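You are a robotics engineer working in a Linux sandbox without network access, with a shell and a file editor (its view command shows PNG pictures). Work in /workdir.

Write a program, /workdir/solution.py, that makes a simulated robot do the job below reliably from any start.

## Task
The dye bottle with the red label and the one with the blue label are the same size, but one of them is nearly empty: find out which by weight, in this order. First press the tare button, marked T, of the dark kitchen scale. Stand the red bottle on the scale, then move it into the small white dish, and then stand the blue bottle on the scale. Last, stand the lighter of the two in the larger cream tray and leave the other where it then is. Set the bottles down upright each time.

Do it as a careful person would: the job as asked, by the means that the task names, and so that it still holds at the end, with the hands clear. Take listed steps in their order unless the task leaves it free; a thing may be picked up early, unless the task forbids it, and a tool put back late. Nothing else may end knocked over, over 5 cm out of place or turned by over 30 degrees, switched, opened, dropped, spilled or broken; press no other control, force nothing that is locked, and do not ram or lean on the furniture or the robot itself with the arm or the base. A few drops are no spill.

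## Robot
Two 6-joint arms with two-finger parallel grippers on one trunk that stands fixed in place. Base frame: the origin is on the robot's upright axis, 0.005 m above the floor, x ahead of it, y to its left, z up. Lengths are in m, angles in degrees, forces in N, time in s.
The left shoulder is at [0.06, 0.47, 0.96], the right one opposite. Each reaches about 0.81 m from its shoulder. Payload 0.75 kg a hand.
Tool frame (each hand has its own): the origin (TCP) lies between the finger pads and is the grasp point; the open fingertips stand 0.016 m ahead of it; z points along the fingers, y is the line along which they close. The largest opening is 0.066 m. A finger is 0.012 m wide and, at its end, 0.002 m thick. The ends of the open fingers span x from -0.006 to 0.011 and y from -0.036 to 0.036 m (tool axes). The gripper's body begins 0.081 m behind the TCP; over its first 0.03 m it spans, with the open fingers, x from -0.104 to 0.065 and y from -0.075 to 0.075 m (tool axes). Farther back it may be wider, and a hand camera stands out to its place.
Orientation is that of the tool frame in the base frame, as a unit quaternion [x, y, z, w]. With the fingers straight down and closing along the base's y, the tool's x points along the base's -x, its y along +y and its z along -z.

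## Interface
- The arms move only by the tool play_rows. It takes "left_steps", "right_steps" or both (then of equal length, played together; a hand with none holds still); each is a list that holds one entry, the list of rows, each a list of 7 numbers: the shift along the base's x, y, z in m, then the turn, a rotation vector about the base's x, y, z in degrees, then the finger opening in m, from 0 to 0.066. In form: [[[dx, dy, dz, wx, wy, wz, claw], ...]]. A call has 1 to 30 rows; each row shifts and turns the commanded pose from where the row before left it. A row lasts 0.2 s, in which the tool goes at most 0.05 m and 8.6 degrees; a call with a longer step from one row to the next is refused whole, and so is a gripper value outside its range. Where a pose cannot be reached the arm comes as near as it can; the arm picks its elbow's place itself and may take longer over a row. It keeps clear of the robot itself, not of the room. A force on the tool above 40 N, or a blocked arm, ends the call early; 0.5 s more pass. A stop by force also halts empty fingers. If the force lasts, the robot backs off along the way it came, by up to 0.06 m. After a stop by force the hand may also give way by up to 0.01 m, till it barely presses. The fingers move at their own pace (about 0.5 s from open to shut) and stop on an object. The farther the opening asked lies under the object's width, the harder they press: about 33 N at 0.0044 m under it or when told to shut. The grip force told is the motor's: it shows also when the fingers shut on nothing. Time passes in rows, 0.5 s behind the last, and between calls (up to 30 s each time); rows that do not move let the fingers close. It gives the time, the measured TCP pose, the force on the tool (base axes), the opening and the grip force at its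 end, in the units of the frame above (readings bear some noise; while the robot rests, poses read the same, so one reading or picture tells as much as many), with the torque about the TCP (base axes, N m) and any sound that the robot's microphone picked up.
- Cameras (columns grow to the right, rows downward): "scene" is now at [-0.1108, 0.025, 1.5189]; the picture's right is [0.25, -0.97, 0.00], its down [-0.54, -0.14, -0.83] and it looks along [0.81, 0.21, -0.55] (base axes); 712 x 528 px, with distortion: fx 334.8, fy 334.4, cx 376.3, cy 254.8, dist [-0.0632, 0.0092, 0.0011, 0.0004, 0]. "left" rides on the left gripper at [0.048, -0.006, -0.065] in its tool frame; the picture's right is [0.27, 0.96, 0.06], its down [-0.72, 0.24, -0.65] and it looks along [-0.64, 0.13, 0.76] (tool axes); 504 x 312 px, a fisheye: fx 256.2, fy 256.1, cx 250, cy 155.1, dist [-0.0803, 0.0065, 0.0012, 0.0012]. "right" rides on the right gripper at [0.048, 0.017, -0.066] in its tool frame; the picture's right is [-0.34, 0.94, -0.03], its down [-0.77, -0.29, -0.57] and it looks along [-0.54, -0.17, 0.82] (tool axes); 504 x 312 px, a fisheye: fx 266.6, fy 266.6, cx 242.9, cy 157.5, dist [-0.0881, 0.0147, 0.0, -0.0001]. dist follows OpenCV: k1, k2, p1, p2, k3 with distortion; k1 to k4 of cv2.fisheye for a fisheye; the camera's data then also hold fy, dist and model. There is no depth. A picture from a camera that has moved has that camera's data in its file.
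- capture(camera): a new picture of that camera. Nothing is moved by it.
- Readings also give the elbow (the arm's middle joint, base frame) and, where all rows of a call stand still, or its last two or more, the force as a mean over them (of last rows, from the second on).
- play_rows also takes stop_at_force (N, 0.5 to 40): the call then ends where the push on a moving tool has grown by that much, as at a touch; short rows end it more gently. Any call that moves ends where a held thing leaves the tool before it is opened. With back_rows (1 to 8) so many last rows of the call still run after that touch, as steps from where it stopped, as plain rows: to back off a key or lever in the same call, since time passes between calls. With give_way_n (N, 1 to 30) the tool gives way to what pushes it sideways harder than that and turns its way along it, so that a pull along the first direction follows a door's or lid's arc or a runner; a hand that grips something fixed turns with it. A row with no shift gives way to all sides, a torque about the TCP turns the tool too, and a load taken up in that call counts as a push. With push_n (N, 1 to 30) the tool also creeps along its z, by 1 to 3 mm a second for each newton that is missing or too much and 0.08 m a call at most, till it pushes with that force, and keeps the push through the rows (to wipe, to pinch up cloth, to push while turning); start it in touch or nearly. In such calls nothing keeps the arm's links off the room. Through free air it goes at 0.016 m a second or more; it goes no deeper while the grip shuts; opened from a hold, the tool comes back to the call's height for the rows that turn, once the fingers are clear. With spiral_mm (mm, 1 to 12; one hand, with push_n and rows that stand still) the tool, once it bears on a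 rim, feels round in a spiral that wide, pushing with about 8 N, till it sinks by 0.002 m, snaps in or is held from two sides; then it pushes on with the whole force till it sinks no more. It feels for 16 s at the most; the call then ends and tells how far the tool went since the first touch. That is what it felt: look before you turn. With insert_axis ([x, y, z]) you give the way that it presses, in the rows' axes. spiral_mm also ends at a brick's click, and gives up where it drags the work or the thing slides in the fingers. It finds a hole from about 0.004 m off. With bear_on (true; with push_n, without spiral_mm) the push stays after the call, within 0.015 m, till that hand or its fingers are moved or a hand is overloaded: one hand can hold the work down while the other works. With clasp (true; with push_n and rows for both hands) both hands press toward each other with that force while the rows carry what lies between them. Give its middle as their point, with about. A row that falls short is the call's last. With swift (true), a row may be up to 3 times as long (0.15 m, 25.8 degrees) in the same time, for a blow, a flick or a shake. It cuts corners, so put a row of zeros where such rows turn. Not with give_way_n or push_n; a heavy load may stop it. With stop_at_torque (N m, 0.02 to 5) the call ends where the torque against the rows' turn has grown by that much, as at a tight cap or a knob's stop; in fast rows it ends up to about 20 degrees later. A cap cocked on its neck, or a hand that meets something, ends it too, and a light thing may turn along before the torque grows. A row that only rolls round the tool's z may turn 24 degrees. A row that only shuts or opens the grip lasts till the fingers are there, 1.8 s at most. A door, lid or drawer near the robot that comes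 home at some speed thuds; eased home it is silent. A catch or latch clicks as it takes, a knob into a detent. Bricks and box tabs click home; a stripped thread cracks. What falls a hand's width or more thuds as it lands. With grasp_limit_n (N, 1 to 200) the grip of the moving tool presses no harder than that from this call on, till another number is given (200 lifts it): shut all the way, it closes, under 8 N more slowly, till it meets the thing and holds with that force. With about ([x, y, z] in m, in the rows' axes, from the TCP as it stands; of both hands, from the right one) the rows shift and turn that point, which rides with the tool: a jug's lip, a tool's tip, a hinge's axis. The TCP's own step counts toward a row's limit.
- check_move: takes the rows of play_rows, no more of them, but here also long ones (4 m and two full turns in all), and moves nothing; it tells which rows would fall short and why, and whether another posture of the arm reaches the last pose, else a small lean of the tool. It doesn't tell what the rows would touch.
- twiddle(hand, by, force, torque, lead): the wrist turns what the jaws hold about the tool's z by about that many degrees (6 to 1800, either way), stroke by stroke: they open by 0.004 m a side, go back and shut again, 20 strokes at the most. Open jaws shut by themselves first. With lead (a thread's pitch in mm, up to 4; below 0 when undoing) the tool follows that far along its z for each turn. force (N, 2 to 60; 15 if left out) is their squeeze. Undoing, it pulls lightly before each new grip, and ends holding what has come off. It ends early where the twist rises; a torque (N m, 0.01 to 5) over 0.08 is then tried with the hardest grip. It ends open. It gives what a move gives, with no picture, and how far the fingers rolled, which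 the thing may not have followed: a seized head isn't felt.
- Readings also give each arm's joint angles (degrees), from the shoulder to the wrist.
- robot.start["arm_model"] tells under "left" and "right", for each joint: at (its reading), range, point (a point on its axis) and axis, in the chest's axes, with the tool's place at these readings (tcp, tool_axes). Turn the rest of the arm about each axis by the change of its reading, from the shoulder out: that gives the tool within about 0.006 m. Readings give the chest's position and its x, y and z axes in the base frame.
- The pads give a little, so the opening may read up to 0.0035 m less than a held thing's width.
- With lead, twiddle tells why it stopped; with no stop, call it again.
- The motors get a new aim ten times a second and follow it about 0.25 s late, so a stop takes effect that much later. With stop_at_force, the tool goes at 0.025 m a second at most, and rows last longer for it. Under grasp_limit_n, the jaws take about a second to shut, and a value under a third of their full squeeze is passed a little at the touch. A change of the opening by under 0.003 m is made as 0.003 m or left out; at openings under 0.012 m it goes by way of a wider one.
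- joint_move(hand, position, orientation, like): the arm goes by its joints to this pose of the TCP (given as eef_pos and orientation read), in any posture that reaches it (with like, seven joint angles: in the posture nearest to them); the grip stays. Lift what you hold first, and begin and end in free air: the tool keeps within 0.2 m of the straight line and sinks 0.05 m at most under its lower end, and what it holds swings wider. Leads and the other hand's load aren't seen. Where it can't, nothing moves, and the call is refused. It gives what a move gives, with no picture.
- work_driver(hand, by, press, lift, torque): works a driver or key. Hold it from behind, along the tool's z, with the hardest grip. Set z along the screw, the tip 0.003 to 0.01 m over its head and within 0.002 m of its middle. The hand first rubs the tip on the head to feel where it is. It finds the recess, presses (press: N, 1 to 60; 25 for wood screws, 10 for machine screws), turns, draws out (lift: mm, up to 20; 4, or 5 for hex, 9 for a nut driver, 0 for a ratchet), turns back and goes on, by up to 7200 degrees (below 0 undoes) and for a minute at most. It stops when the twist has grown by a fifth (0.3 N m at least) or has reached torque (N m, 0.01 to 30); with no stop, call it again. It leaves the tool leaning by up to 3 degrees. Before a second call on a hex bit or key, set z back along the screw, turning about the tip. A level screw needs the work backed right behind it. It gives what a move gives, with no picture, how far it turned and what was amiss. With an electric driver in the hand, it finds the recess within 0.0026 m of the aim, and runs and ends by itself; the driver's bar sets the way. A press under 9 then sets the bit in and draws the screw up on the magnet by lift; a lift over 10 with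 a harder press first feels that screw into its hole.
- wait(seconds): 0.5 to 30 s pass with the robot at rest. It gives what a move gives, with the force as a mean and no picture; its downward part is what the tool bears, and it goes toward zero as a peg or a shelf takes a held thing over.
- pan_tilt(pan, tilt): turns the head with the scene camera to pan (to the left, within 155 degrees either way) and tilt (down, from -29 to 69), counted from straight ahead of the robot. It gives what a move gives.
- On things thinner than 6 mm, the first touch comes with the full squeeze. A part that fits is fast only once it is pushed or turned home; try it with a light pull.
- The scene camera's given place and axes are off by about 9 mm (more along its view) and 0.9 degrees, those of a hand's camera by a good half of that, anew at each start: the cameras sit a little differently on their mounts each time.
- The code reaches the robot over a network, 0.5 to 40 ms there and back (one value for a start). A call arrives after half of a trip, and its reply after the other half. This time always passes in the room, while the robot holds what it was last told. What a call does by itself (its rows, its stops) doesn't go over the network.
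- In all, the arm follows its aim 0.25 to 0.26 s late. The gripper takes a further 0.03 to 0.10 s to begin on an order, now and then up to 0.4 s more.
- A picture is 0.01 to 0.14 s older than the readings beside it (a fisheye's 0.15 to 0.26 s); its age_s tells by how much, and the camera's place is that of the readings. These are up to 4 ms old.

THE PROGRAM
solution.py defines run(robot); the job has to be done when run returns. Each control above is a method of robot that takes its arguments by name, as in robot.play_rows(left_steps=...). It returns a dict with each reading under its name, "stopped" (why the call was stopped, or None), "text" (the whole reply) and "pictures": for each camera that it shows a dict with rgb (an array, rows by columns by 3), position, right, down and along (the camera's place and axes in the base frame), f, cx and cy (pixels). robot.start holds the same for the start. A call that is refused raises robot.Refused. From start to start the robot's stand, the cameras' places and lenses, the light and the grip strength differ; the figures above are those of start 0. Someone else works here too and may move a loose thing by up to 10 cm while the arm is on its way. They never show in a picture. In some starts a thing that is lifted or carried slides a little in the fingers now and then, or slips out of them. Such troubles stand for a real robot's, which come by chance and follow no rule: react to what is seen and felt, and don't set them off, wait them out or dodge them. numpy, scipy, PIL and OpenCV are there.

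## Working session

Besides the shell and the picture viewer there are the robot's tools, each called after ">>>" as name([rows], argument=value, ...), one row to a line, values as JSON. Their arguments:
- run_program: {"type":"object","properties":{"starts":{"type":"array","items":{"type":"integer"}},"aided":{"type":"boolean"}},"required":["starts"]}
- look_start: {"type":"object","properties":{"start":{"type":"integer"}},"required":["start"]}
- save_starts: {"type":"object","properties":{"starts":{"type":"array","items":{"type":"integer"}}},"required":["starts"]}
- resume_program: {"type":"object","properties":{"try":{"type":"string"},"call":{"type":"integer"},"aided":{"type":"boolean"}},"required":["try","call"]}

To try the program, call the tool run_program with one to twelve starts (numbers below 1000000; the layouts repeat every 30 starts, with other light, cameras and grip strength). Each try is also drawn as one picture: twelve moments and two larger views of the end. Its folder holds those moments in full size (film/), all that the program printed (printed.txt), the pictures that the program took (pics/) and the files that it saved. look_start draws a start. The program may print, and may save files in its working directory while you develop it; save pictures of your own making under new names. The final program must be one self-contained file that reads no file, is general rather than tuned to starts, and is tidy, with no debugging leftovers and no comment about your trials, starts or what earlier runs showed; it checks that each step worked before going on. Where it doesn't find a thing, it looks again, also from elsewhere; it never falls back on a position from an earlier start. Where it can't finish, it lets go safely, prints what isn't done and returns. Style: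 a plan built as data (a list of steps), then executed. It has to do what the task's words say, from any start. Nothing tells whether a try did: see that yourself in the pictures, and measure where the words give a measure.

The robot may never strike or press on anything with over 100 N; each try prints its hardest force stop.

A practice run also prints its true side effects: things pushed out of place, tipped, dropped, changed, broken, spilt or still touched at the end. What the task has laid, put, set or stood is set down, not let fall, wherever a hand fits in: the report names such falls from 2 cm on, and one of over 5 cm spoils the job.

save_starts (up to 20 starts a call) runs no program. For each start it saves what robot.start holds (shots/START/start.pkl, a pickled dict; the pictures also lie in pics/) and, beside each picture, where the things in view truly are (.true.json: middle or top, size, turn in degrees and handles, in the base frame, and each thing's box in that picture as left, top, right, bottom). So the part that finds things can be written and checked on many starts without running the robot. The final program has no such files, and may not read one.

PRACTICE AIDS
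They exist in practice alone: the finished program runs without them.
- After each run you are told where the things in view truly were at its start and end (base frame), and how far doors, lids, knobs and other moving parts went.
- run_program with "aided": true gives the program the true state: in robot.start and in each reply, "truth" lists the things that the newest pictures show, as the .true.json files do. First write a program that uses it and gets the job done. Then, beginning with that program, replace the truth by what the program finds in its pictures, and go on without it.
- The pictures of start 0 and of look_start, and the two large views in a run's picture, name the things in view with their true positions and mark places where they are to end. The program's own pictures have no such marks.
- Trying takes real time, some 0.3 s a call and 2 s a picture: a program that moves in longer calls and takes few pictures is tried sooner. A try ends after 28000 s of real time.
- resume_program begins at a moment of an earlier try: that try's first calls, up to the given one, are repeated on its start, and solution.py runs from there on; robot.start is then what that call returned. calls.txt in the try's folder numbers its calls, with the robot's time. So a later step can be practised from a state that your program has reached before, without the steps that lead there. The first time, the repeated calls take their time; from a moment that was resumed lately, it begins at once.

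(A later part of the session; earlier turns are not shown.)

```bash
cd /workdir && cat src/d_world.py
```

```text
class World:
    """What is known of the things and of the robot's own errors."""

    STANDING = np.array([0.03, 0.03, 0.0007, 0.005, 0.005, 0])
    LOOSE = np.array([0.03, 0.03, 0.015, 0.2, 0.2, 0])
    HELD = np.array([0.006, 0.006, 0.006, 0.08, 0.08, 0])
    FLAT = np.array([0.03, 0.03, 0, 0, 0, 0.2])
    HEAD = np.array([0.007, 0.007, 0.012, 0.012, 0.012, 0.012])
    POSTURE = np.array([0.003, 0.003, 0.003, 0.022, 0.022, 0.022])

    def __init__(self, arms):
        self.arms = arms
        self.calibrated = {}
        self.trodden = []
        self.forget()

    def forget(self):
        """Begin anew, with nothing but the pictures of the fingertips."""
        errors = [(arm.name, part) for arm in self.arms for part in ("mount", "wrist", "posture")]
        self.belief = Belief(["table", ("scene", "mount"), *errors, *FLATS, *BOTTLES])
        self.belief.reset("table", np.r_[UP * self.arms[0].foot[2], 0, 0, 0], [0, 0, 0.03, 0, 0, 0])
        self.belief.reset(("scene", "mount"), 0, self.HEAD)
        for arm in self.arms:
            self.belief.reset((arm.name, "mount"), 0, [0.004, 0.006, 0.009, 0.007, 0.007, 0.007])
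            self.belief.reset((arm.name, "wrist"), 0, [0.003, 0.003, 0.003, 0.02, 0.02, 0.05])
        self.found = set()
        self.held = {}
        self.postures = {}
        for camera in list(self.calibrated):
            self.see_fingers(self.calibrated.pop(camera))

    def bottles(self):
        return self.found.intersection(BOTTLES)

    def middle(self):
        return np.mean([self.place(name) for name in self.found], 0)

    def frame(self, name):
        return self.belief.frame(name)

    def place(self, name):
        return self.frame(name)[0]

    def axis(self, name):
        return self.frame(name)[1][:, 2]

    def point_on(self, name, height):
        return carry(self.frame(name), UP * height)

    def upright(self, name):
        return self.axis(name)[2] > np.cos(10 * DEGREE)

    def bears_on_scale(self, name):
        return self.under(self.point_on(name, LABEL_MIDDLE)) == "scale"

    def stands_in(self, name, target):
        """Whether a bottle is upright and wholly on this flat thing."""
        origin, axes = self.frame(target)
        offset = abs((self.point_on(name, FOOT) - origin) @ axes)[:2]
        return self.upright(name) and bool(np.all(offset < np.subtract(HALF_SIZE[target], BODY_RADIUS)))

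    def joints(self, arm, pos, rot):
        """The posture, as read, at which the tool truly has this pose."""
        error = self.belief.tool_error(arm.name)
        return arm.joints(pos - error[:3], rot @ turn(-error[3:]))

    def grip(self, name, tool):
        """A bottle's cap and axis in the axes of a tool."""
        return (self.place(name) - tool[0]) @ tool[1], self.axis(name) @ tool[1]

    def ride(self, name, arm):
        """Put a held bottle where the hand has taken it."""
        (cap, axis), tool = self.held[name], self.tool(arm)
        self.belief.reset(name, np.r_[carry(tool, cap) - UP * self.belief.table, tilt_to(tool[1] @ axis)], self.HELD)

    def tool(self, arm, q=None):
        """Where the tool truly is, now or at a posture."""
        error = self.belief.tool_error(arm.name)
        pos, rot = (arm.pos, arm.rot) if q is None else arm.pose(q)
        return pos + error[:3], rot @ turn(error[3:])

    @contextlib.contextmanager
    def supposing(self, name, spot):
        """Think of a bottle as standing on this spot."""
        belief, self.belief = self.belief, self.belief.copy()
        self.belief[name][:] = np.r_[spot - UP * (FOOT + belief.table), 0, 0, 0]
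        yield
        self.belief = belief

    def under(self, point):
        """The flat thing below a point, or None for the bare table."""
        for name in FLATS:
            origin, axes = self.frame(name)
            if name in self.found and np.all(abs((point - origin) @ axes)[:2] < HALF_SIZE[name]):
                return name
        return None

    def observe(self, view, wanted):
        """Take a picture in. Gives the things that it shows; the wanted ones are sought far and wide."""
        if view.arm:
            change = norm(view.arm.q - self.postures.get(view.camera, np.inf))
            self.postures[view.camera] = view.arm.q
            self.belief.fade((view.camera, "posture"), 0.92 * np.exp(-change), self.POSTURE)
            self.see_fingers(view)
        else:
            self.belief.loosen(("scene", "mount"), self.HEAD / 30)
        seen = set()
        first = self.held if "scale" in self.found else ["scale"]
        for name in dict.fromkeys([*first, *BOTTLES, *FLATS]):
            self.belief.correct(view)
            self.mask(view, name)
            see = self.see_flat if name in FLATS else self.see_bottle
            if (name in wanted or name in self.found) and see(view, name, name in wanted):
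                seen.add(name)
                self.found.add(name)
            if name == "scale" and name not in self.found:
                break
        self.belief.correct(view)
        return seen

    def mask(self, view, name):
        """Mark the part of the picture in which neither the robot nor a bottle hides this thing."""
        view.clear = view.lit.copy()
        for arm in self.arms:
            if arm is view.arm:
                for side in (1, -1):
                    view.paint(view.clear, carry(view.tool, finger_corners(arm.width, side)), 0, border=5)
                continue
            for middle, radius in zip(*arm.balls(arm.q)):
                sight = unit(middle - view.pos)
                if sight @ view.rot[:, 2] > 0.4:
                    view.paint(view.clear, carry((middle, turn(tilt_to(sight))), ring(radius, 0, 12)), 0, border=1)
        for other in self.bottles() - {name}:
            if name in FLATS or norm(self.place(other) - view.pos) < norm(self.place(name) - view.pos):
                size = 9 if view.arm else 3
                view.clear[cv2.dilate(view.draw_bottle(self.frame(other)), np.ones((size, size), np.uint8)) > 0] = 0
        if name in ("tray", "dish") and "scale" in self.found:
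            view.paint(view.clear, carry(self.frame("scale"), flat_edges("scale", UP)[:, :3]), 0, border=2)

    def outline(self, view, name, belief):
        """A thing's frame, its edge samples that should show, the image they show in and how strongly."""
        belief.correct(view)
        if name == "fingers":
            return view.tool, finger_edges(view.arm.width), view.grey, 20
        frame = belief.frame(name)
        eye = (view.pos - frame[0]) @ frame[1]
        edges = flat_edges(name, eye) if name in FLATS else bottle_edges(eye)
        at, normal, _ = view.normals(frame, edges)
        shown = sample(view.clear, at) > 0
        if name in FLATS:
            return frame, edges[shown], view.grey, 10 if name == "scale" else 4
        drawn = (view.draw_bottle(frame) == 2).astype(np.uint8)
        shown &= (sample(drawn, at - 2 * normal) > 0) & (sample(drawn, at + 2.5 * normal) == 0)
        return frame, edges[shown], view.tint[name], 8

    def snap(self, view, name, prior, windows):
        """Draw a thing's model onto the edges near it. Gives belief, cost, edge data and the counts
        of the samples that fit and that should show."""
        belief = prior
        for window in windows:
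            frame, edges, image, contrast = self.outline(view, name, belief)
            if len(edges) < 10:
                return prior, np.inf, None, 0, 1
            pixels, normals, there = view.trace(image, frame, edges, window, contrast, name in ("tray", "dish"))
            data = edges[there, :3], pixels[there], normals[there]
            belief, cost, miss = prior.fitted(view, name, *data, max(window / 4, 0.8))
        return belief, cost, data, np.sum(abs(miss) < 1.2), len(edges)

    def see_fingers(self, view):
        """Learn from the open fingertips how a hand's camera truly sits; it takes a bright ground behind them."""
        if view.camera not in self.calibrated and view.arm.width > OPEN - 0.003:
            belief, cost, _, fitting, shown = self.snap(view, "fingers", self.belief, (32, 18, 10, 5, 3))
            if fitting >= 0.78 * shown and cost < 25:
                self.belief = belief
                self.calibrated[view.camera] = view

    def accept(self, view, name, pose, spread, share, wanted):
        """Fit a thing from a rough pose, and keep its old place as evidence unless it has moved."""
        fresh = self.belief.copy()
        fresh.reset(name, pose, spread)
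        fresh, cost, data, fitting, shown = self.snap(view, name, fresh, (8, 4, 4) if view.arm else (3, 2, 3))
        self.note = name, int(fitting), shown, round(min(cost, 999)), None  #DEV
        belief = fresh if wanted and fitting >= max(0.65 * shown, 24 if name in FLATS else 36) and cost < 50 else None
        if fitting < np.clip(share * shown, 22, 42):
            belief = None
        elif name in self.found and not (spread is self.STANDING and abs(pose[2] - self.belief[name][2]) > 0.0025):
            old = self.belief.copy()
            old.loosen(name, spread * 0.012)
            old, old_cost, _ = old.fitted(view, name, *data, 0.8)
            self.note = self.note[:4] + (round(old_cost),)  #DEV
            if old_cost < min(cost + 20, 60):
                belief = old
        if belief is fresh: debug("    new place", view.camera, self.note)  #DEV
        self.belief = belief or self.belief
        self.belief.correct(view)
        return belief is not None

    def guess_flat(self, view, name, wanted):
        """Rough poses of a flat thing: at its old place first, then farther afield."""
        table, old = self.belief.table, self.belief[name].copy()
        if name in self.found:
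            if len(self.outline(view, name, self.belief)[1]) >= 22:
                yield old
                yield from search_flat(view, name, table, old, 0.03, old[5])
            if wanted:
                yield from search_flat(view, name, table, old, 0.16, old[5])
        elif name == "scale":
            yield from search_flat(view, name, table, [self.arms[0].shoulder[0] + 0.4, 0], 0.75)
        else:
            yield from search_flat(view, name, table, self.middle(), 0.3)

    def see_flat(self, view, name, wanted):
        """Take the first guess that fits; away from its old place a thing has to show better."""
        for pose in self.guess_flat(view, name, wanted):
            change = norm((pose - self.belief[name]) * [1, 1, 0, 0, 0, 0.1]) if name in self.found else np.inf
            share = (0.65 if 0 < change < 0.025 else 0.8) - 0.1 * (name == "scale")
            if (flat_looks_right(view, name, self.belief.frame_of(pose), change < 0.025)
                    and self.accept(view, name, pose, self.FLAT, share, wanted)):
                return True
        return False

    def see_bottle(self, view, name, wanted):
        """Try the bottle as standing first. Else it is free: a guess is then its label's middle and its axis."""
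        def standing(pose):
            return np.r_[pose[:2], FLOOR.get(self.under(pose[:3]), 0) - FOOT, 0, 0, 0]

        def free(guess):
            return np.r_[guess[:3] - unit(guess[3:]) * LABEL_MIDDLE - UP * self.belief.table, tilt_to(unit(guess[3:]))]

        def match(pose):
            return bottle_match(view, name, self.belief.frame_of(pose))

        def match_free(guess):
            return match(free(guess)) if name in self.held or 0.02 < guess[2] - self.belief.table < 0.08 else 0

        def spots(height):
            points = [view.point_at(pixel, self.belief.table + height) for pixel in view.blobs(name)]
            return [point for point in points if point is not None and norm(point - self.place("scale")) < 0.6]

        score, pose, spread, guesses = 0, None, self.STANDING, []
        if name in self.held:
            guesses = [np.r_[self.point_on(name, LABEL_MIDDLE), self.axis(name)]]
        elif starts := spots(0.05) + spots(0.13) + [self.belief[name]] * (name in self.found):
            score, pose = climb(match, max(map(standing, starts), key=match), [0.008, 0.008, 0.002, 0, 0, 0])
            pose = standing(pose)
            if wanted and score < 0.75:
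                guesses = [np.r_[spot, axis] for spot in spots(0.034) for axis in ring(1, 0, 18)]
                guesses = sorted(guesses, key=match_free)[-14:]
                guesses.append(np.r_[pose[:3] + UP * (self.belief.table + LABEL_MIDDLE), UP])
            if name in self.found and not self.upright(name):
                guesses.append(np.r_[self.point_on(name, LABEL_MIDDLE), self.axis(name)])
        needed = score + 0.1
        for guess in guesses:
            if match_free(guess) > 0.15:
                value, guess = climb(match_free, guess, [0.005, 0.005, 0.004, 0.08, 0.08, 0.06])
                if value > max(needed, score):
                    score, pose, spread = value, free(guess), self.LOOSE
        self.score = score  #DEV
        return score > 0.55 and self.accept(view, name, pose, spread, 0.55, wanted)
```

```bash
cd /workdir && cat src/e_display.py src/f_plan.py
```

```text
# ------------------------------------------------------------------------------------- the display

# Each sign of the display's type: its advance and one pen stroke x, y, x, y ... in hundredths of the size.
GLYPHS = {
    "0": (56, (28, 64, 16, 59, 11, 44, 11, 25, 16, 10, 28, 5, 40, 10, 45, 25, 45, 44, 40, 59, 28, 64)),
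    "1": (56, (11, 53, 27, 64, 30, 64, 30, 5, 11, 5, 48, 5)),
    "2": (56, (11, 52, 16, 61, 28, 64, 40, 61, 44, 50, 39, 39, 18, 21, 9, 5, 47, 5)),
    "3": (56, (11, 54, 17, 62, 28, 64, 39, 61, 43, 51, 37, 39, 25, 35, 39, 32, 45, 20, 40, 8, 28, 5, 15, 8, 10, 16)),
    "4": (56, (39, 4, 39, 64, 35, 64, 6, 20, 50, 19)),
    "5": (56, (44, 63, 14, 63, 12, 34, 20, 39, 31, 41, 42, 36, 46, 23, 41, 9, 28, 5, 16, 7, 11, 14)),
    "6": (56, (43, 57, 38, 63, 29, 64, 17, 59, 11, 42, 12, 20, 18, 8, 29, 5, 40, 9, 45, 22, 41, 35, 30, 40, 13, 31)),
    "7": (56, (9, 63, 46, 63, 33, 42, 25, 23, 22, 4)),
    "8": (56, (16, 41, 12, 51, 17, 62, 28, 65, 39, 62, 44, 51, 40, 41, 15, 31, 10, 20, 15, 8, 28, 4, 41, 8, 46, 20,
               41, 31, 16, 41)),
    "9": (56, (13, 12, 18, 6, 27, 5, 39, 10, 45, 27, 44, 49, 38, 61, 27, 64, 16, 60, 11, 47, 15, 34, 26, 29, 43, 38)),
    "g": (61, (48, 49, 47, 34, 40, 45, 28, 49, 15, 43, 11, 27, 15, 11, 27, 6, 41, 11, 48, 30, 48, -1, 43, -13,
               30, -16, 18, -14, 13, -9)),
    "-": (33, (9, 26, 24, 26)),
    " ": (28, ()),
}


def draw_text(text):
    """The display's face with this text, at two pixels a millimetre and without its border."""
    width = sum(GLYPHS[sign][0] for sign in text)
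    size = min(1.74, 420 / width)
    face, left = np.zeros((176, 440), np.float32), 220 - size * width / 2
    for advance, pen in map(GLYPHS.get, text):
        points = np.reshape(pen, (-1, 2)) * [size, -size] + [left, 128]
        cv2.polylines(face, [np.round(points).astype(np.int32)], False, 1, round(12 * size))
        left += advance * size
    return cv2.GaussianBlur(cv2.resize(face, (110, 44), interpolation=cv2.INTER_AREA), (0, 0), 1.8)


def read_display(view, scale):
    """The grams that the scale shows; None if the display is hidden, too small or not legible."""
    x, y = np.meshgrid((np.arange(116) - 57.5) * 0.0005, (23.5 - np.arange(48)) * 0.0005)
    pixels = view.project(carry(scale, DISPLAY + np.dstack([x, y, np.zeros_like(x)])))
    zoom = np.linalg.svd([pixels[24, 60] - pixels[24, 58], pixels[26, 58] - pixels[24, 58]], compute_uv=False)
    if sample(view.clear, pixels).mean() < 0.98 or zoom.min() < 0.6:
        return None
    ink = -sample(view.grey, pixels)

    def likeness(number):
        return cv2.matchTemplate(ink, draw_text(number + " g"), cv2.TM_CCOEFF_NORMED).max()

    readings = []
    for number in ("8", "88", "888", "8888", "-8", "-88", "-888"):
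        for k in 2 * [k for k, sign in enumerate(number) if sign != "-"]:
            number = max((number[:k] + digit + number[k + 1:] for digit in "0123456789"), key=likeness)
        readings.append(number)
    best = max(readings, key=likeness)
    debug("display", best, round(likeness(best), 2), zoom.round(2))  #DEV
    return int(best) if likeness(best) > 0.8 else None


# ---------------------------------------------------------------------------------------- planning

Way = namedtuple("Way", "cost arm path")
NO_WAY = Way(np.inf, None, [])
SWINGS = (15, 30, 0, 45, -15, -30, -45)
CARRY_HEIGHT, HOVER_HEIGHT = 0.041, 0.031
RELAY_COST = 30


def box_distance(excess):
    return norm(np.maximum(excess, 0), axis=-1) + np.minimum(excess.max(-1), 0)


def dense(path):
    """A path with further postures at least every five degrees."""
    legs = [np.linspace(a, b, 2 + int(abs(b - a).max() / (5 * DEGREE)))[1:] for a, b in zip(path, path[1:])]
    return [path[0], *itertools.chain(*legs)]


def way_back(rot):
    """The direction in which open fingers leave a cap."""
    return unit(0.8 * UP - rot[:, 2])


class Planner:
    """Chooses arms, postures and paths that are in reach and keep clear of the things."""

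    def __init__(self, world):
        self.world = world

    def gap(self, arm, q, bottle=None, grip=None):
        """The arm's least distance from anything. The fingers may touch the bottle, or carry it in this grip."""
        world = self.world
        middles, radii = arm.balls(q)
        tool, fingers = world.tool(arm, q), len(FINGER_BALLS)
        gripper = fingers + len(BODY_BALLS)
        middles[:gripper] = carry(tool, np.concatenate([FINGER_BALLS, BODY_BALLS])[:, :3])
        if grip:
            cap, axis = grip
            middles = np.r_[middles, carry(tool, np.linspace(cap - axis * 0.02, cap + axis * (FOOT + BODY_RADIUS), 5))]
            radii = np.r_[radii, np.full(5, BODY_RADIUS)]
        low = middles[:, 2] - world.belief.table
        gaps = []
        for name in world.found:
            origin, axes = world.frame(name)
            local = (middles - origin) @ axes
            if name in FLATS:
                low = np.minimum(low, box_distance(abs(local) - [*HALF_SIZE[name], FLAT_HEIGHT]))
            elif name != bottle or not grip:
                radial, height = norm(local[:, :2], axis=1), local[:, 2]
                distance = np.min([box_distance(np.c_[radial - radius, height - top, FOOT - height])
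                                   for radius, top in ((CAP_RADIUS, CAP_HALF), (BODY_RADIUS, SHOULDER / 1.5))], 0)
                gaps.append((distance - radii)[fingers * (name == bottle):].min())
        # The fingers' place is known best, so they may come nearer to the table than the rest.
        low -= radii
        return min([5 * (low[:fingers].min() + 0.005), low[fingers:].min(), *gaps])

    def cost(self, arm, path, bottle=None, grip=None):
        """Grows as the path nears things or the end of the reach; infinite where it can't be gone."""
        if not all(map(arm.allows, path)):
            return np.inf
        gap = min(self.gap(arm, q, bottle, grip) for q in dense(path))
        bend = min(q[2] for q in path) / DEGREE
        return np.inf if gap < 0.006 else max(0.028 - gap, 0)**2 * 2e4 + max(32 - bend, 0) / 8

    def route(self, arm, goal):
        """A path for the empty hand: the direct one if that is clear, else one high over the things."""
        high, over = arm.raised(arm.q), arm.raised(goal)
        enough = min(0.04, self.gap(arm, arm.q) - 0.002, self.gap(arm, goal) - 0.002)
        return max(([goal], [over, goal], [high, over, goal]),
                   key=lambda path: min(enough, *(self.gap(arm, q) for q in dense([arm.q, *path]))))

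    def change_cost(self, arm):
        return 1.0 * (norm(arm.q - arm.parked()) < 0.2) + 0.5 * (arm.name not in self.world.calibrated)

    def press(self):
        """Postures over the tare button: for a first look, for a second, and with the fingertips on it."""
        world, ways = self.world, []
        button = carry(world.frame("scale"), BUTTON)
        for arm, pitch, swing in itertools.product(world.arms, (70, 80, 60, 50, 90), SWINGS):
            rot = arm.facing(button, pitch, swing)
            path = [world.joints(arm, button - rot[:, 2] * FINGERTIP + way_back(rot) * distance, rot)
                    for distance in (0.095, 0.03, 0)]
            cost = abs(pitch - 72) / 10 + abs(swing - SWING) / 15 + self.change_cost(arm) + norm(button - arm.shoulder)
            ways.append(Way(cost + self.cost(arm, path), arm, path))
        return min(ways, key=lambda way: way.cost)

    def grasps(self, name):
        """Ways onto a bottle's cap, clear or not: postures for a first look, for a second, and for the grip.
        The hand comes slantwise from beyond the cap, and from above if the bottle lies."""
        world = self.world
        cap, axis, upright = world.point_on(name, -0.002), world.axis(name), world.axis(name)[2] > 0.7
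        for arm, slant, swing in itertools.product(world.arms, range(10, 66, 5), SWINGS):
            side = unit((arm.shoulder - cap) * LEVEL) if upright else UP
            across = turn(axis * arm.inward * swing * DEGREE * (1 if upright else 0.5)) @ unit(np.cross(axis, side))
            along = turn(-across * slant * DEGREE) @ np.cross(axis, across)
            rot = np.transpose([np.cross(across, along), across, along])
            path = [world.joints(arm, cap + way_back(rot) * distance, rot) for distance in (0.075, 0.032, 0)]
            cost = abs(slant - 35) / 10 + abs(swing - SWING * upright) / 15 + self.change_cost(arm)
            yield Way(cost + min(norm(turn_vector(world.tool(arm)[1] @ rot.T)) * 8, 0.8), arm, path)

    def holding(self, arm, grip, foot, swing, lean=0.0):
        """The tool's pose that holds a bottle over this point, upright to within lean."""
        cap, axis = grip
        rot = arm.facing(foot, np.arcsin(-axis[2]) / DEGREE, swing)
        tilt = tilt_to(rot @ axis)
        rot = turn(rot[:, 1] * lean) @ turn(-tilt) @ rot
        return foot - rot @ (cap + axis * FOOT), rot

    def lift(self, arm, q, name, grip):
        """From the grip up to carrying height; a bottle that lay is turned upright in the air."""
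        world = self.world
        pos, rot = world.tool(arm, q)
        if (rot @ grip[1])[2] > 0.8:
            rise = CARRY_HEIGHT - FOOT + world.belief.table - carry((pos, rot), grip[0])[2]
            return Way(0, arm, [world.joints(arm, pos + UP * max(rise, 0.02), rot)])
        ways = []
        for (rise, height), swing in itertools.product(((0.06, 0.08), (0.11, 0.1), (0.17, 0.17)), SWINGS):
            foot = pos * LEVEL + UP * (world.belief.table + height)
            path = [world.joints(arm, pos + UP * rise / 2, rot), world.joints(arm, pos + UP * rise, rot),
                    world.joints(arm, *self.holding(arm, grip, foot, swing))]
            ways.append(Way(self.cost(arm, path, name, grip) + 20 * rise + abs(swing - SWING) / 15, arm, path))
        return min(ways, key=lambda way: way.cost)

    def over_table(self, point, margin=0.0):
        """Whether a point lies between things that stand on the table, and so surely over it."""
        places = np.array([self.world.place(name) for name in self.world.found] + self.world.trodden)[:, :2]
        hull = cv2.convexHull(np.float32(places * 1000))
        return cv2.pointPolygonTest(hull, (1000 * point[0], 1000 * point[1]), True) > -1000 * margin

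    def spots_on(self, target, best=None):
        """Points of a flat thing to stand a bottle on, each with its cost. The best is given in its axes."""
        step, count = {"scale": (0.015, 2), "tray": (0.01, 2), "dish": (0.009, 1)}[target]
        middle = PAN if target == "scale" else UP * FLOOR[target]
        room = np.subtract(HALF_SIZE[target], BODY_RADIUS + 0.011)
        shifts = [np.array([*k, 0]) * step for k in itertools.product(range(-count, count + 1), repeat=2)]
        aside = 0 if best is None else best - middle
        return [(norm(shift - aside) * 2 / step, carry(self.world.frame(target), middle + shift))
                for shift in shifts if np.all(abs(shift[:2]) < room)]

    def free_spots(self, name):
        """Points of the bare table with room for a bottle, each with its cost."""
        world = self.world
        spots = []
        for shift in itertools.product(np.arange(-0.4, 0.4, 0.015), repeat=2):
            point = world.place("scale") + [*shift, 0]
            if self.over_table(point, 0.01):
                room = min(box_distance(abs((point - world.place(flat)) @ world.frame(flat)[1])[:2] - HALF_SIZE[flat])
                           for flat in world.found.intersection(FLATS)) - BODY_RADIUS
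                if room > 0.012:
                    spots.append((max(0.03 - room, 0) * 200 + 15 * norm((point - world.place(name))[:2]), point))
        return spots

    def spots_around(self, point):
        """Points to hold a bottle over so that it no longer hides what is below this one."""
        spots = point * LEVEL + ring(0.07, self.world.belief.table + FLAT_HEIGHT, 8)
        return [(5 * (not self.over_table(spot, 0.02)), spot) for spot in spots]

    def put(self, arm, q, name, grip, spots, limit=np.inf):
        """The best way to carry a held bottle to just above one of these spots."""
        world, best = self.world, NO_WAY._replace(cost=limit)
        start, start_rot = world.tool(arm, q)
        options = [(cost + abs(swing - SWING) / 15 + lean, spot, swing, lean)
                   for (cost, spot), swing, lean in itertools.product(spots, SWINGS, (0, 4))]
        for cost, spot, swing, lean in sorted(options, key=lambda option: option[0]):
            if cost >= best.cost:
                break
            down, rot = self.holding(arm, grip, spot, swing, lean * DEGREE)
            hover = down + UP * (world.belief.table + HOVER_HEIGHT - spot[2])
            ends = [world.joints(arm, pos, rot) for pos in (hover, down, down + way_back(rot) * 0.075)]
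            cost += self.cost(arm, ends, name)
            span = norm((hover - start) * LEVEL)
            side, spin = unit(np.cross(UP, hover - start)), turn_vector(rot @ start_rot.T)
            end = hover + UP * (CARRY_HEIGHT - HOVER_HEIGHT)
            for extra, bulge, rise in ((0, 0, 0), (2, 0.05, 0), (2, -0.05, 0), (4, 0.1, 0), (4, -0.1, 0), (9, 0, 0.12)):
                if cost + extra >= best.cost:
                    break
                if bulge and not self.over_table((start + end) / 2 + side * bulge, 0.02):
                    continue
                shares = np.linspace(0, 1, 3 + int(span / 0.03))[not rise:] if span > 0.025 else []
                path = [world.joints(arm, start + (end - start) * k + side * bulge * np.sin(np.pi * k) + UP * rise,
                                     turn(spin * k) @ start_rot) for k in shares] + ends[:1]
                twist = abs(np.diff([q, *path], axis=0)).max() / DEGREE
                total = cost + extra + max(twist - 30, 0) / 10 + self.cost(arm, path[:-1] or ends[:1], name, grip) / 2
                if total < best.cost:
                    best = Way(total, arm, path)
        return best if best.arm else NO_WAY

    def pick(self, name, spots, limit=np.inf):
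        """The best grasp from which the bottle can be lifted and stood on one of these spots."""
        best = NO_WAY._replace(cost=limit)
        for cost, arm, path in sorted(self.grasps(name), key=lambda way: way.cost):
            reachable = [spot for spot in spots if arm.spare_reach(spot[1]) > 0 and cost + spot[0] + 1 < best.cost]
            cost += self.cost(arm, path, name) if reachable else np.inf
            if cost < best.cost:
                grip = self.world.grip(name, self.world.tool(arm, path[-1]))
                lift = self.lift(arm, path[-1], name, grip)
                cost += lift.cost
            if cost < best.cost:
                cost += self.put(arm, lift.path[-1], name, grip, reachable, best.cost - cost).cost
            if cost < best.cost:
                best = Way(cost, arm, path)
        return best if best.arm else NO_WAY

    def foresee(self, name, spots, onward):
        """The least cost of standing a bottle on a spot and of what then follows, and that spot."""
        best, tried = (np.inf, None), []
        for cost, spot in sorted(spots, key=lambda spot: spot[0]):
            if len(tried) < 25 and cost + 4 < best[0] and all(norm(spot - other) > 0.02 for other in tried):
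                tried.append(spot)
                cost = self.pick(name, [(cost, spot)], best[0]).cost
                if cost < best[0]:
                    with self.world.supposing(name, spot):
                        cost += onward(best[0] - cost)
                if cost < best[0]:
                    best = cost, spot
        return best

    def journey(self, name, target, limit=np.inf):
        """The cost of taking a bottle to a target, and a spot to change grips at if it takes two."""
        def direct(limit):
            return self.pick(name, self.spots_on(target), limit).cost

        if (cost := direct(limit)) < np.inf or limit <= RELAY_COST:
            return cost, None
        world, spots = self.world, self.free_spots(name)
        for x, y in itertools.product(np.linspace(-0.05, 0.05, 5), np.linspace(-0.025, 0.075, 5)):
            spots.append((2, carry(world.frame("scale"), np.array([x, y, FLAT_HEIGHT]))))
        arms = [max(world.arms, key=lambda arm: arm.spare_reach(world.place(end))) for end in (name, target)]
        stops = []
        for cost, spot in spots:
            spare = min(arm.spare_reach(spot) for arm in arms)
            room = min((norm((spot - world.place(other))[:2]) for other in world.bottles() - {name}), default=1)
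            if spare > 0.01 and room > 2.4 * BODY_RADIUS:
                stops.append((RELAY_COST + cost + 50 * (max(0.08 - spare, 0) + max(0.1 - room, 0)), spot))
        return self.foresee(name, stops, direct)

    def leaving_room(self, name, target):
        """The point of a flat thing, in its axes, at which a bottle lets another get from the dish to the tray."""
        world = self.world
        waiting = [other for other in world.bottles() - {name} if world.under(world.place(other)) == "dish"]
        for most in (RELAY_COST, np.inf) if waiting and target == "scale" and "tray" in world.found else ():
            _, spot = self.foresee(name, self.spots_on(target),
                                   lambda limit: self.journey(waiting[0], "tray", min(limit, most))[0])
            if spot is not None:
                return (spot - world.place(target)) @ world.frame(target)[1]
        return None

    def vantages(self, point, height):
        """Ways to postures from which a hand's camera looks at a point over its fingers, the best first."""
        world, ways = self.world, []
        for arm, pitch, swing in itertools.product(world.arms, (50, 35, 20), (15, -20)):
            rot = arm.facing(point, pitch, swing)
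            back = (height + 0.075) / np.tan((pitch + 27) * DEGREE) - 0.02
            q = world.joints(arm, point + UP * height - unit(rot[:, 2] * LEVEL) * back, rot)
            ways.append(Way(self.cost(arm, [q]) + self.change_cost(arm) + (50 - pitch) / 20 + (swing < 0), arm, [q]))
        return sorted((way for way in ways if way.cost < 4), key=lambda way: way.cost)

    def backdrops(self, arm, view):
        """Postures in which the hand's camera has the bright table behind both fingers, the best first."""
        world, ways = self.world, []
        bright = cv2.blur(np.float32(view.clear & view.coloured["dish"]), (21, 21))
        for shift, pitch, swing in itertools.product([0, *ring(0.1, 0, 6), *ring(0.2, 0, 10)], (5, 25), (20, -20, -45)):
            pos = world.place("scale") + shift + UP * (0.29 - 0.002 * pitch)
            q = arm.posture(pos, pitch, swing)
            eye = carry(arm.pose(q), BODY_BALLS[-1, :3])
            rays = carry(arm.pose(q), finger_edges(OPEN)[:, :3]) - eye
            ground = eye + rays * (world.belief.table - eye[2]) / rays[:, 2:]
            dark = 1 - sample(bright, view.project(ground)).mean()
            ways.append(Way(self.cost(arm, [q]) + 10 * dark + 0.3 * norm(q - arm.q) + 2 * (not self.over_table(
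                ground.mean(0), 0.15)), arm, [q]))
        return sorted((way for way in ways if way.cost < np.inf), key=lambda way: way.cost)
```

```bash
cd /workdir && cat src/g_job.py; cat dev/ev.py dev/evs.py dev/mkset.py dev/build.py
```

```text
# --------------------------------------------------------------------------------------- the robot

class Body:
    """Moves the arms and takes the pictures."""

    def __init__(self, robot):
        self.robot = robot
        self.arms = {name: Arm(name, robot.start) for name in ("left", "right")}
        self.world = World(list(self.arms.values()))
        self.planner = Planner(self.world)
        self.views = {}
        self.fresh = set()
        self.heard = ""
        for name, arm in self.arms.items():
            if name in robot.start["pictures"]:
                self.world.see_fingers(View(name, robot.start["pictures"][name], arm))

    def follow(self, arm, path, step=0.03, rest=0):
        """Go through these postures, at most one step a row, then stand still for some rows."""
        rows = arm.rows(path, step) + [[0.0] * 6 + [arm.claw]] * rest
        self.fresh = set()
        for first in range(0, len(rows), 30):
            try:
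                reply = self.robot.play_rows(**{arm.name + "_steps": [rows[first:first + 30]]})
            except self.robot.Refused as refusal:
                arm.resync()
                raise Failed(f"a move was refused: {refusal}") from refusal
            for each in self.arms.values():
                each.read(reply)
            self.heard += str(reply.get("heard", ""))
            short = "out of reach" in reply["text"]
            debug("   go", arm.name, len(rows), (arm.pos - arm.pose(path[-1])[0]) * 1000 if len(path) else "", arm.force, arm.width, reply["stopped"] or "", "SHORT" * short, reply.get("heard", ""))  #DEV
            if reply["stopped"] or short:
                arm.resync()
            if self.world.held and arm.claw == 0 and arm.width < 1.3 * CAP_RADIUS:
                self.let_fall(arm)
                raise Failed("the bottle slipped out of the fingers")
            if reply["stopped"]:
                raise Failed(f"the {arm.name} arm was stopped: {reply['stopped']}")
            if short:
                break

    def let_fall(self, arm):
        """Note that the hand no longer carries its bottle."""
        for name in list(self.world.held):
            self.world.ride(name, arm)
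            del self.world.held[name]

    def settle(self, arm, q, lever=(0, 0, 0), weights=1):
        """Correct the soft arm until this point of the tool is where the posture has it."""
        for _ in range(5):
            miss = norm(arm.miss(q, np.array(lever)) * weights)
            if miss < 0.002:
                return
            self.follow(arm, [q], 0.015)
        if miss > 0.008:
            raise Failed(f"the {arm.name} arm doesn't get where it should")

    def travel(self, arm, q):
        """Take the empty hand to a posture, with the other arm out of the way."""
        self.park(*(other for other in self.arms.values() if other is not arm))
        self.follow(arm, self.planner.route(arm, q), rest=1)

    def park(self, *arms):
        for arm in arms:
            if norm(arm.q - arm.parked()) > 0.2:
                self.follow(arm, self.planner.route(arm, arm.parked()))

    def withdraw(self, arm):
        """Open the fingers and take them up and back."""
        arm.claw = OPEN
        self.let_fall(arm)
        self.follow(arm, [], rest=3)
        self.follow(arm, [arm.joints(arm.pos + way_back(arm.rot) * distance, arm.rot) for distance in (0.035, 0.075)],
                    0.02, rest=1)

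    def look(self, camera, *wanted):
        """Take a picture and give the things that it shows. Bottles are always sought."""
        picture = self.robot.capture(camera=camera)["pictures"][camera]
        self.views[camera] = View(camera, picture, self.arms.get(camera))
        seen = self.world.observe(self.views[camera], {*wanted, *BOTTLES})
        report(self, camera, seen, wanted)  #DEV
        self.fresh |= seen
        return seen

    def turn_head(self, pan, tilt):
        self.robot.pan_tilt(pan=float(pan), tilt=float(np.clip(tilt, 0, 65)))
        self.world.belief.loosen(("scene", "mount"), World.HEAD / 3)

    def viewpoints(self, name):
        """Bring one camera after another to where it may see a thing, and give its name."""
        world = self.world
        yield "scene"
        self.park(*self.arms.values())
        yield "scene"
        if "scale" in world.found:
            place = world.place(name) if name in world.found else world.middle()
            sight = place - self.views["scene"].pos
            self.turn_head(heading(sight) / DEGREE, np.arcsin(-unit(sight)[2]) / DEGREE)
            yield "scene"
            for height in (0.22, 0.3):
                for way in self.planner.vantages(place * LEVEL + UP * world.belief.table, height)[:3]:
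                    self.travel(way.arm, way.path[0])
                    yield way.arm.name
            self.park(*self.arms.values())
        for pan, tilt in ((-40, 40), (40, 40), (0, 25), (0, 45)):
            self.turn_head(pan, tilt)
            yield "scene"

    def find(self, *names):
        """Look, also from elsewhere, until each of these things has been seen anew."""
        missing = set(names) - self.fresh
        for name in names:
            cameras = self.viewpoints(name)
            while name in missing:
                camera = next(cameras, None)
                if camera is None:
                    raise Failed(f"can't find the {name}" + " bottle" * (name in BOTTLES))
                missing -= self.look(camera, *FLATS)

    def calibrate(self, arm):
        """Let a hand's camera see its own fingertips, once."""
        if arm.name not in self.world.calibrated:
            for way in self.planner.backdrops(arm, self.views["scene"])[:16:2]:
                self.travel(arm, way.path[0])
                self.look(arm.name, *FLATS)
                if arm.name in self.world.calibrated:
                    return
            raise Failed(f"the {arm.name} camera doesn't see its fingers")

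    def inspect(self, name):
        """Have a close look at a thing with a hand's camera."""
        for way in self.planner.vantages(self.world.place(name) * LEVEL + UP * self.world.belief.table, 0.22)[:4]:
            self.calibrate(way.arm)
            self.travel(way.arm, way.path[0])
            if name in self.look(way.arm.name, *FLATS):
                return

    def approach(self, name, plan):
        """Come up to a thing in stages, looking at each one and planning anew. Gives the way to finish."""
        way, stage = plan(), 0
        if way.cost == np.inf:
            self.inspect(name)
            way = plan()
        for _ in range(10):
            if way.cost == np.inf:
                raise Failed(f"there is no clear way to the {name}" + " bottle" * (name in BOTTLES))
            arm = way.arm
            debug("  way", name, arm.name, round(way.cost, 1), way.path[-1] / DEGREE, "pitch", np.arcsin(-arm.pose(way.path[-1])[1][2, 2]) // DEGREE)  #DEV
            if arm.name not in self.world.calibrated:
                self.calibrate(arm)
                way = plan()
                continue
            if stage:
                self.follow(arm, [way.path[1]], 0.02, rest=1)
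            else:
                self.travel(arm, way.path[0])
            seen = name in self.look(arm.name, name)
            if not seen:
                self.find(name)
            way = plan()
            there = way.arm is arm and norm(arm.pose(way.path[stage])[0] - arm.pos) < (0.012 if stage else 0.025)
            there = there and abs(way.path[stage] - arm.q).max() < 20 * DEGREE
            if there and stage:
                return way
            if there and not seen:
                raise Failed(f"the {arm.name} camera doesn't show the {name}" + " bottle" * (name in BOTTLES))
            stage = int(there)
        raise Failed(f"the hand doesn't come to rest at the {name}" + " bottle" * (name in BOTTLES))


# ----------------------------------------------------------------------------------------- the job

class Job(Body):
    """The steps of the job. Each checks its own outcome and raises Failed if that is amiss."""

    def __init__(self, robot):
        super().__init__(robot)
        self.grams = {}
        self.homes = {}

    def survey(self):
        self.park(*self.arms.values())
        self.find("scale", "red", "blue", "tray")

    def stand_up(self):
        """Stand a bottle that lies, or that bears on the scale, on the bare table."""
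        world = self.world

        def amiss(name):
            return not world.upright(name) or world.bears_on_scale(name)

        for name in ("red", "blue"):
            self.find(name)
            if amiss(name):
                self.move(name, lambda: self.planner.free_spots(name))
                if amiss(name):
                    raise Failed(f"the {name} bottle doesn't stand on the table")

    def tare(self):
        self.find("scale")
        _, arm, path = self.approach("scale", self.planner.press)
        touch, rot = arm.pose(path[-1])
        arm.claw = 0
        self.follow(arm, [], rest=3)
        self.settle(arm, arm.joints(touch + UP * 0.008, rot))
        self.heard, blocked = "", 0
        while blocked < 0.012 and arm.pos[2] > touch[2] - 0.01:
            clicked, height = "click" in self.heard, arm.pos[2] - 0.003
            self.follow(arm, [arm.joints(np.r_[touch[:2], height - 0.002 * clicked], rot)], 0.01)
            blocked = max(blocked + arm.pos[2] - height, 0)
            debug("   press", (arm.pos - touch) * 1000, round(blocked * 1000))  #DEV
            if clicked:
                break
        self.follow(arm, [path[1]], 0.02)
        arm.claw = OPEN
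        self.follow(arm, [path[0]], 0.02, rest=2)
        if "click" not in self.heard or abs(self.display()) > 1:
            raise Failed("the tare button didn't take")

    def display(self):
        """Read the scale with a hand's camera, until two pictures agree."""
        world, readings = self.world, []

        def cameras():
            yield from [arm.name for arm in self.arms.values() if norm(arm.pos - world.place("scale")) < 0.3]
            for height in (0.15, 0.11, 0.19):
                self.find("scale")
                for way in self.planner.vantages(carry(world.frame("scale"), DISPLAY), height)[:2]:
                    self.travel(way.arm, way.path[0])
                    yield way.arm.name

        for camera in cameras():
            for _ in range(3):
                if "scale" not in self.look(camera, "scale"):
                    break
                world.mask(self.views[camera], "scale")
                grams = read_display(self.views[camera], world.frame("scale"))
                if grams is None:
                    break
                if readings and abs(grams - readings[-1]) <= 1:
                    return grams
                readings.append(grams)
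                self.robot.wait(seconds=0.5)
        raise Failed("can't read the scale")

    def weigh(self, name):
        self.stand(name, "scale")
        if any(self.world.bears_on_scale(other) for other in self.world.bottles() - {name}):
            raise Failed("another bottle is on the scale")
        self.grams[name] = self.display()
        if self.grams[name] < 5:
            raise Failed(f"the scale doesn't show the {name} bottle's weight")
        print(f"The {name} bottle weighs {self.grams[name]} g.")

    def stand(self, name, target):
        """Stand a bottle on a flat thing, with a stop on the way if one grip can't take it there."""
        world, planner = self.world, self.planner
        for _ in range(4):
            self.find(name, target)
            if self.homes.get(name) == target and world.stands_in(name, target):
                return
            if not world.upright(name):
                self.inspect(name)
            _, stop = planner.journey(name, target)
            if stop is None:
                best = planner.leaving_room(name, target)
                self.move(name, lambda: planner.spots_on(target, best), target)
                self.homes[name] = target
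            else:
                self.move(name, lambda: [(0, stop)] + [(3, spot) for spot in stop + ring(0.008, 0, 6)])
        raise Failed(f"the {name} bottle doesn't stay on the {target}")

    def stand_lighter(self, target):
        self.stand(min(self.grams, key=self.grams.get), target)

    def move(self, name, spots, *targets):
        """Take a bottle by its cap, stand it on one of the spots, which go with the targets, and look at it."""
        arm = self.pick(name, spots)
        self.put(arm, name, spots, *targets)
        if not {name, *targets} <= self.look("scene", *FLATS):
            self.look(arm.name, *targets)
        self.find(name)

    def pick(self, name, spots):
        world = self.world
        _, arm, path = self.approach(name, lambda: self.planner.pick(name, spots()))
        self.settle(arm, path[-1])
        grip = world.grip(name, world.tool(arm))
        arm.claw = 0
        self.follow(arm, [], rest=4)
        report(self, "shut", {name}, ())  #DEV
        if abs(arm.width - 2 * CAP_RADIUS) > 0.009:
            raise Failed(f"the fingers missed the {name} bottle's cap")
        if world.upright(name):
            world.trodden.append(world.point_on(name, FOOT))
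        self.homes.pop(name, None)
        world.held[name] = grip[0] * [1, 0, 1], grip[1]
        self.follow(arm, self.planner.lift(arm, arm.q, name, world.held[name]).path, 0.015, rest=1)
        return arm

    def put(self, arm, name, spots, *targets):
        """Carry the held bottle until it is seen right over a spot, set it down and let go."""
        world, planner = self.world, self.planner
        seen, asides = set(), 2
        for _ in range(12):
            world.ride(name, arm)
            shown = self.look(arm.name, *targets) | self.look("scene", *FLATS)
            seen |= shown
            if name in shown:
                world.held[name] = world.grip(name, world.tool(arm))
            cap, axis = grip = world.held[name]
            way = planner.put(arm, arm.q, name, grip, spots())
            if way.cost == np.inf:
                raise Failed(f"there is no clear way to set the {name} bottle down")
            hover, foot = way.path[-1], cap + axis * FOOT
            miss = max(norm(arm.miss(hover, point) * LEVEL) for point in (cap, foot))
            debug("  put", name, targets, "seen" if seen.issuperset(targets) else "UNSEEN", round(way.cost, 1), "miss", round(miss * 1000), cap * 1000, axis / DEGREE)  #DEV
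            if miss < 0.02 and asides and not seen.issuperset(targets):
                asides -= 1
                around = planner.spots_around(carry(world.tool(arm), foot))[asides::2]
                self.follow(arm, planner.put(arm, arm.q, name, grip, around).path, 0.022, rest=1)
                continue
            self.follow(arm, way.path, 0.022, rest=1)
            self.settle(arm, hover, foot, (0.7, 0.7, 0.4))
            if miss > 0.09:
                seen = set()
            elif miss < 0.007 and self.lower(arm, hover, foot):
                self.withdraw(arm)
                return
        raise Failed(f"the {name} bottle doesn't come to rest over its place")

    def lower(self, arm, hover, foot):
        """Go down in small steps until the bottle's foot bears. If that is too high up, go back and say so."""
        world = self.world
        pos, rot = arm.pose(hover)
        floor = world.belief.table + FLOOR.get(world.under(carry(world.tool(arm), foot)), 0)
        lags = []
        for _ in range(20):
            goal = arm.pos[2] - 0.004
            self.follow(arm, [arm.joints(np.r_[pos[:2], goal], rot)], 0.008)
            lags.append(arm.pos[2] - goal)
            height = carry(world.tool(arm), foot)[2] - floor
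            debug("   lower", round(height * 1000, 1), round(lags[-1] * 1000, 1))  #DEV
            if height < -0.006 or height < 0.009 and sum(lags[-3:]) > 0.004 + 0.6 * height:
                return True
            if sum(lags[-4:]) > 0.013:
                break
        self.follow(arm, [hover], 0.015, rest=1)
        return False

    def finish(self):
        """Clear the hands and see that both bottles still stand where they belong."""
        self.park(*self.arms.values())
        lighter = min(self.grams, key=self.grams.get)
        for name, target in {"red": "dish", "blue": "scale", lighter: "tray"}.items():
            self.stand(name, target)
        self.park(*self.arms.values())

    def recover(self):
        """After a mishap: set down what is held, take the hands out of the way and look at everything anew."""
        for arm in self.arms.values():
            for name in list(self.world.held) if arm.claw == 0 else []:
                cap, axis = self.world.held[name]
                with contextlib.suppress(Failed):
                    self.put(arm, name, lambda: self.planner.free_spots(name)
                             + [(0, spot) for spot in self.world.trodden[-1:]])
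                with contextlib.suppress(Failed):
                    if self.world.held:
                        self.lower(arm, arm.q, cap + axis * FOOT)
            with contextlib.suppress(Failed):
                if arm.claw == 0 or self.planner.gap(arm, arm.q) < 0.03:
                    self.withdraw(arm)
        with contextlib.suppress(Failed):
            self.park(*self.arms.values())
        self.world.forget()
        self.fresh = set()
        with contextlib.suppress(Failed):
            self.survey()
        with contextlib.suppress(Failed):
            self.park(*self.arms.values())


PLAN = [
    ("find the things", Job.survey),
    ("have both bottles upright and the scale empty", Job.stand_up),
    ("press the tare button", Job.tare),
    ("stand the red bottle on the scale and read its weight", Job.weigh, "red"),
    ("move the red bottle into the dish", Job.stand, "red", "dish"),
    ("stand the blue bottle on the scale and read its weight", Job.weigh, "blue"),
    ("stand the lighter bottle in the tray", Job.stand_lighter, "tray"),
    ("clear the hands and check the outcome", Job.finish),
]
ATTEMPTS = 5


def run(robot):
    job = Job(robot)
    for number, (title, action, *arguments) in enumerate(PLAN):
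        debug("STEP", title)  #DEV
        for _ in range(ATTEMPTS):
            try:
                action(job, *arguments)
                break
            except Failed as trouble:
                print(f"Trouble with '{title}': {trouble}.")
                debug("TROUBLE", trouble)  #DEV
                job.recover()
        else:
            print("Not done: " + "; ".join(step[0] for step in PLAN[number:]) + ".")
            return
    print("Done.")
import sys; sys.path.insert(0,'/workdir/dev')
from rp import *
import rp,multiprocessing
rp.debug=lambda *a:None
S=pickle.load(open('/tmp/set_shots.pkl','rb'))+pickle.load(open('/tmp/set_runs.pkl','rb'))
def load(s):
    arms={h:Arm(h,s['st']) for h in s['arms']}
    for h in arms: arms[h].__dict__.update(s['arms'][h])
    w=World(list(arms.values())); w.belief.mean[:]=s['mean']; w.belief.cov[:]=s['cov']; w.found=set(s['found'])
    v=View(s['cam'],s['pic'],arms.get(s['cam'])); w.belief.correct(v); return w,v
def one(i):
    s=S[i]; out=[]; rng=np.random.default_rng(i)
    for n in('tray','dish'):
        if n not in s['F']: continue
        for mode in('wide','near'):
            w,v=load(s); w.mask(v,n); w.belief.reset(n,s['F'][n],World.FLAT); vis=len(w.outline(v,n,w.belief)[1])
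            if mode=='near': w.belief[n][:]+=rng.normal(size=6)*[.005,.005,0,0,0,.03]; w.found.add(n)
            ok=w.see_flat(v,n,True); e=w.belief[n]-s['F'][n]
            out.append((i,s['cam']=='scene',n,mode,vis,ok,e[0]*1000,e[1]*1000,(e[5]/DEGREE+90)%180-90,getattr(w,'note',None)))
    return out
if __name__=='__main__':
    cv2.setNumThreads(1); t=time.time()
    R=sum(multiprocessing.Pool(2).map(one,range(0,len(S),int(os.environ.get('STEP',1))),4),[]); pickle.dump(R,open('/tmp/ev.pkl','wb'))
    for sc,n,mode in itertools.product((True,False),('tray','dish'),('wide','near')):
        r=[x for x in R if x[1:4]==(sc,n,mode)]; v=[x for x in r if x[4]>=30]; ok=[x for x in r if x[5]]; e=np.array([x[6:8] for x in ok]); d=norm(e,axis=1)
        print('scene' if sc else 'hand ',n,mode,f'vis {len(v)} missed {sum(not x[5] for x in v)} | found {len(ok)} >3mm {sum(d>3)} >5mm {sum(d>5)} med {np.median(d):.1f} bias {np.median(e,0)}',[(x[0],round(k)) for x,k in zip(ok,d) if k>5][:8],'M',[x[0] for x in v if not x[5]][:6])
    print(round(time.time()-t))
from ev import *
n=sys.argv[1]; mode=sys.argv[2]; R=pickle.load(open('/tmp/ev.pkl','rb')); ims=[]
for i in map(int,sys.argv[3:]):
    s=S[i]; w,v=load(s); f=w.belief.frame_of(s['F'][n]); x=[x for x in R if x[0]==i and x[2:4]==(n,mode)][0]
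    u=v.project(carry(f,ring(.095,.01))); c=np.clip(u.mean(0),0,v.grey.shape[::-1]); r=min(np.ptp(u,axis=0).max()/2,200); k=200/r
    im=cv2.warpAffine(s['pic']['rgb'][:,:,::-1].copy(),np.array([[k,0,200-k*c[0]],[0,k,200-k*c[1]]]),(400,400),flags=cv2.INTER_CUBIC)
    for pose,col in((s['F'][n],(0,0,255)),(s['F'][n]+np.r_[x[6]/1e3,x[7]/1e3,0,0,0,x[8]*DEGREE],(0,200,0)))[:1+x[5]]:
        P=np.concatenate([np.linspace(*(e-o*.0015+UP*.0175),5) for e,o in sides(HALF_SIZE[n],.012)])
        for p in v.project(carry(w.belief.frame_of(pose),P)): cv2.circle(im,tuple(((p-c)*k+200).round().astype(int)),2,col,-1)
    cv2.putText(im,f"{i} {s['tag']} {x[9] and x[9][1:3]}",(3,14),0,.5,(0,255,255),1); ims.append(im)
mont(ims,min(4,len(ims)))
# snapshots of views with cameras anchored on the true scale and bottles; tray and dish are left out
import sys; sys.path.insert(0,'/workdir/dev')
from rp import *
import rp,glob,json
rp.debug=lambda *a:None; rp.report=lambda *a:None
S=[]
def flats(T):
    o={}
    for n,tn in rp._TN.items():
        g=[t for t in T if t['name']==tn]
        if g: o[n]=np.r_[g[0].get('centre',g[0].get('top'))[:2],0,0,0,g[0]['yaw']*DEGREE]
    return o,[t for t in T if t['name']=='kitchen scale'][0]['centre'][2]-.009
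def pin(b,name,val,sd):
    i=np.r_[b.index[name]][np.array(sd)>0]; R=np.diag(np.square(sd)[np.array(sd)>0]); K=b.cov[:,i]@np.linalg.inv(b.cov[np.ix_(i,i)]+R)
    d=(val-b[name]); d[5]=(d[5]+np.pi)%(2*np.pi)-np.pi
    b.mean+=K@d[np.array(sd)>0]; b.cov-=K@b.cov[i]
def anchor(w,T):
    F,z=flats(T); pin(w.belief,'table',np.r_[0,0,z,0,0,0],[0,0,.0005,0,0,0]); pin(w.belief,'scale',F['scale'],[.0005,.0005,0,0,0,.006])
    for n in w.bottles():
        for t in T:
            if t['name']=='dye bottle' and t['tilt']==0 and norm((t['centre']-w.place(n))[:2])<.015: pin(w.belief,n,np.r_[t['centre'][:2],0,0,0,0],[.0005,.0005,0,0,0,0]); break
    return F
def snap(tag,w,cam,pic,st,F):
    S.append(dict(tag=tag,cam=cam,pic=pic,st={k:v for k,v in st.items() if k!='pictures'},arms={a.name:dict(a.__dict__) for a in w.arms},mean=w.belief.mean.copy(),cov=w.belief.cov.copy(),found=set(w.found),F=F))
if sys.argv[1]=='shots':
  for d in sorted(glob.glob('/workdir/shots/*'),key=lambda d:int(os.path.basename(d))):
    st=pickle.load(open(d+'/start.pkl','rb')); T=[]
    for f in glob.glob(d+'/pics/*.true.json'):
        t=json.load(open(f)); T+=t if isinstance(t,list) else t['things']
    w=World([Arm(h,st) for h in('left','right')]); w.observe(View('scene',st['pictures']['scene']),('scale',)+BOTTLES)
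    if 'scale' not in w.found: print('NO SCALE',d); continue
    snap('s'+os.path.basename(d),w,'scene',st['pictures']['scene'],st,anchor(w,T))
else:
  for run in sorted(glob.glob('/workdir/runs/01[12]*'))+['/workdir/runs/009_start0','/workdir/runs/010_start18']:
    run=os.path.basename(run); L=pickle.load(open(f'/workdir/runs/{run}/log.pkl','rb')); T0=L[0][2]['truth']; T=[t for n,a,o in L for t in o.get('truth') or []]
    state=dict(F=None,k=0,last={})
    def look(self,camera,*wanted):
        pic=self.robot.capture(camera=camera)['pictures'][camera]; w=self.world
        seen=w.observe(View(camera,pic,self.arms.get(camera)),('scale',)+BOTTLES)
        if state['F'] is None: anchor(w,T0); state['F']=flats(T)[0]
        q=np.r_[self.arms['left'].pos,self.arms['right'].pos]
        if norm(q-state['last'].get(camera,9))>.03 and len(seen-set(w.held))>0: snap(f"{run}:{state['k']}",w,camera,pic,L[0][2],state['F']); state['last'][camera]=q
        state['k']+=1
        return seen
    Job.look=look
    import io
    with contextlib.redirect_stdout(io.StringIO()): replay(run)
pickle.dump(S,open(f'/tmp/set_{sys.argv[1]}.pkl','wb')); print(len(S))
import sys,glob
s=''.join(open(f).read() for f in sorted(glob.glob('/workdir/src/*.py')))
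if sys.argv[1]=='dev': s+=open('/workdir/dev/devtail.py').read()
else: s=''.join(l for l in s.splitlines(True) if '#DEV' not in l)
open(sys.argv[2] if sys.argv[2:] else '/workdir/solution.py','w').write(s); compile(s,'s','exec')
```

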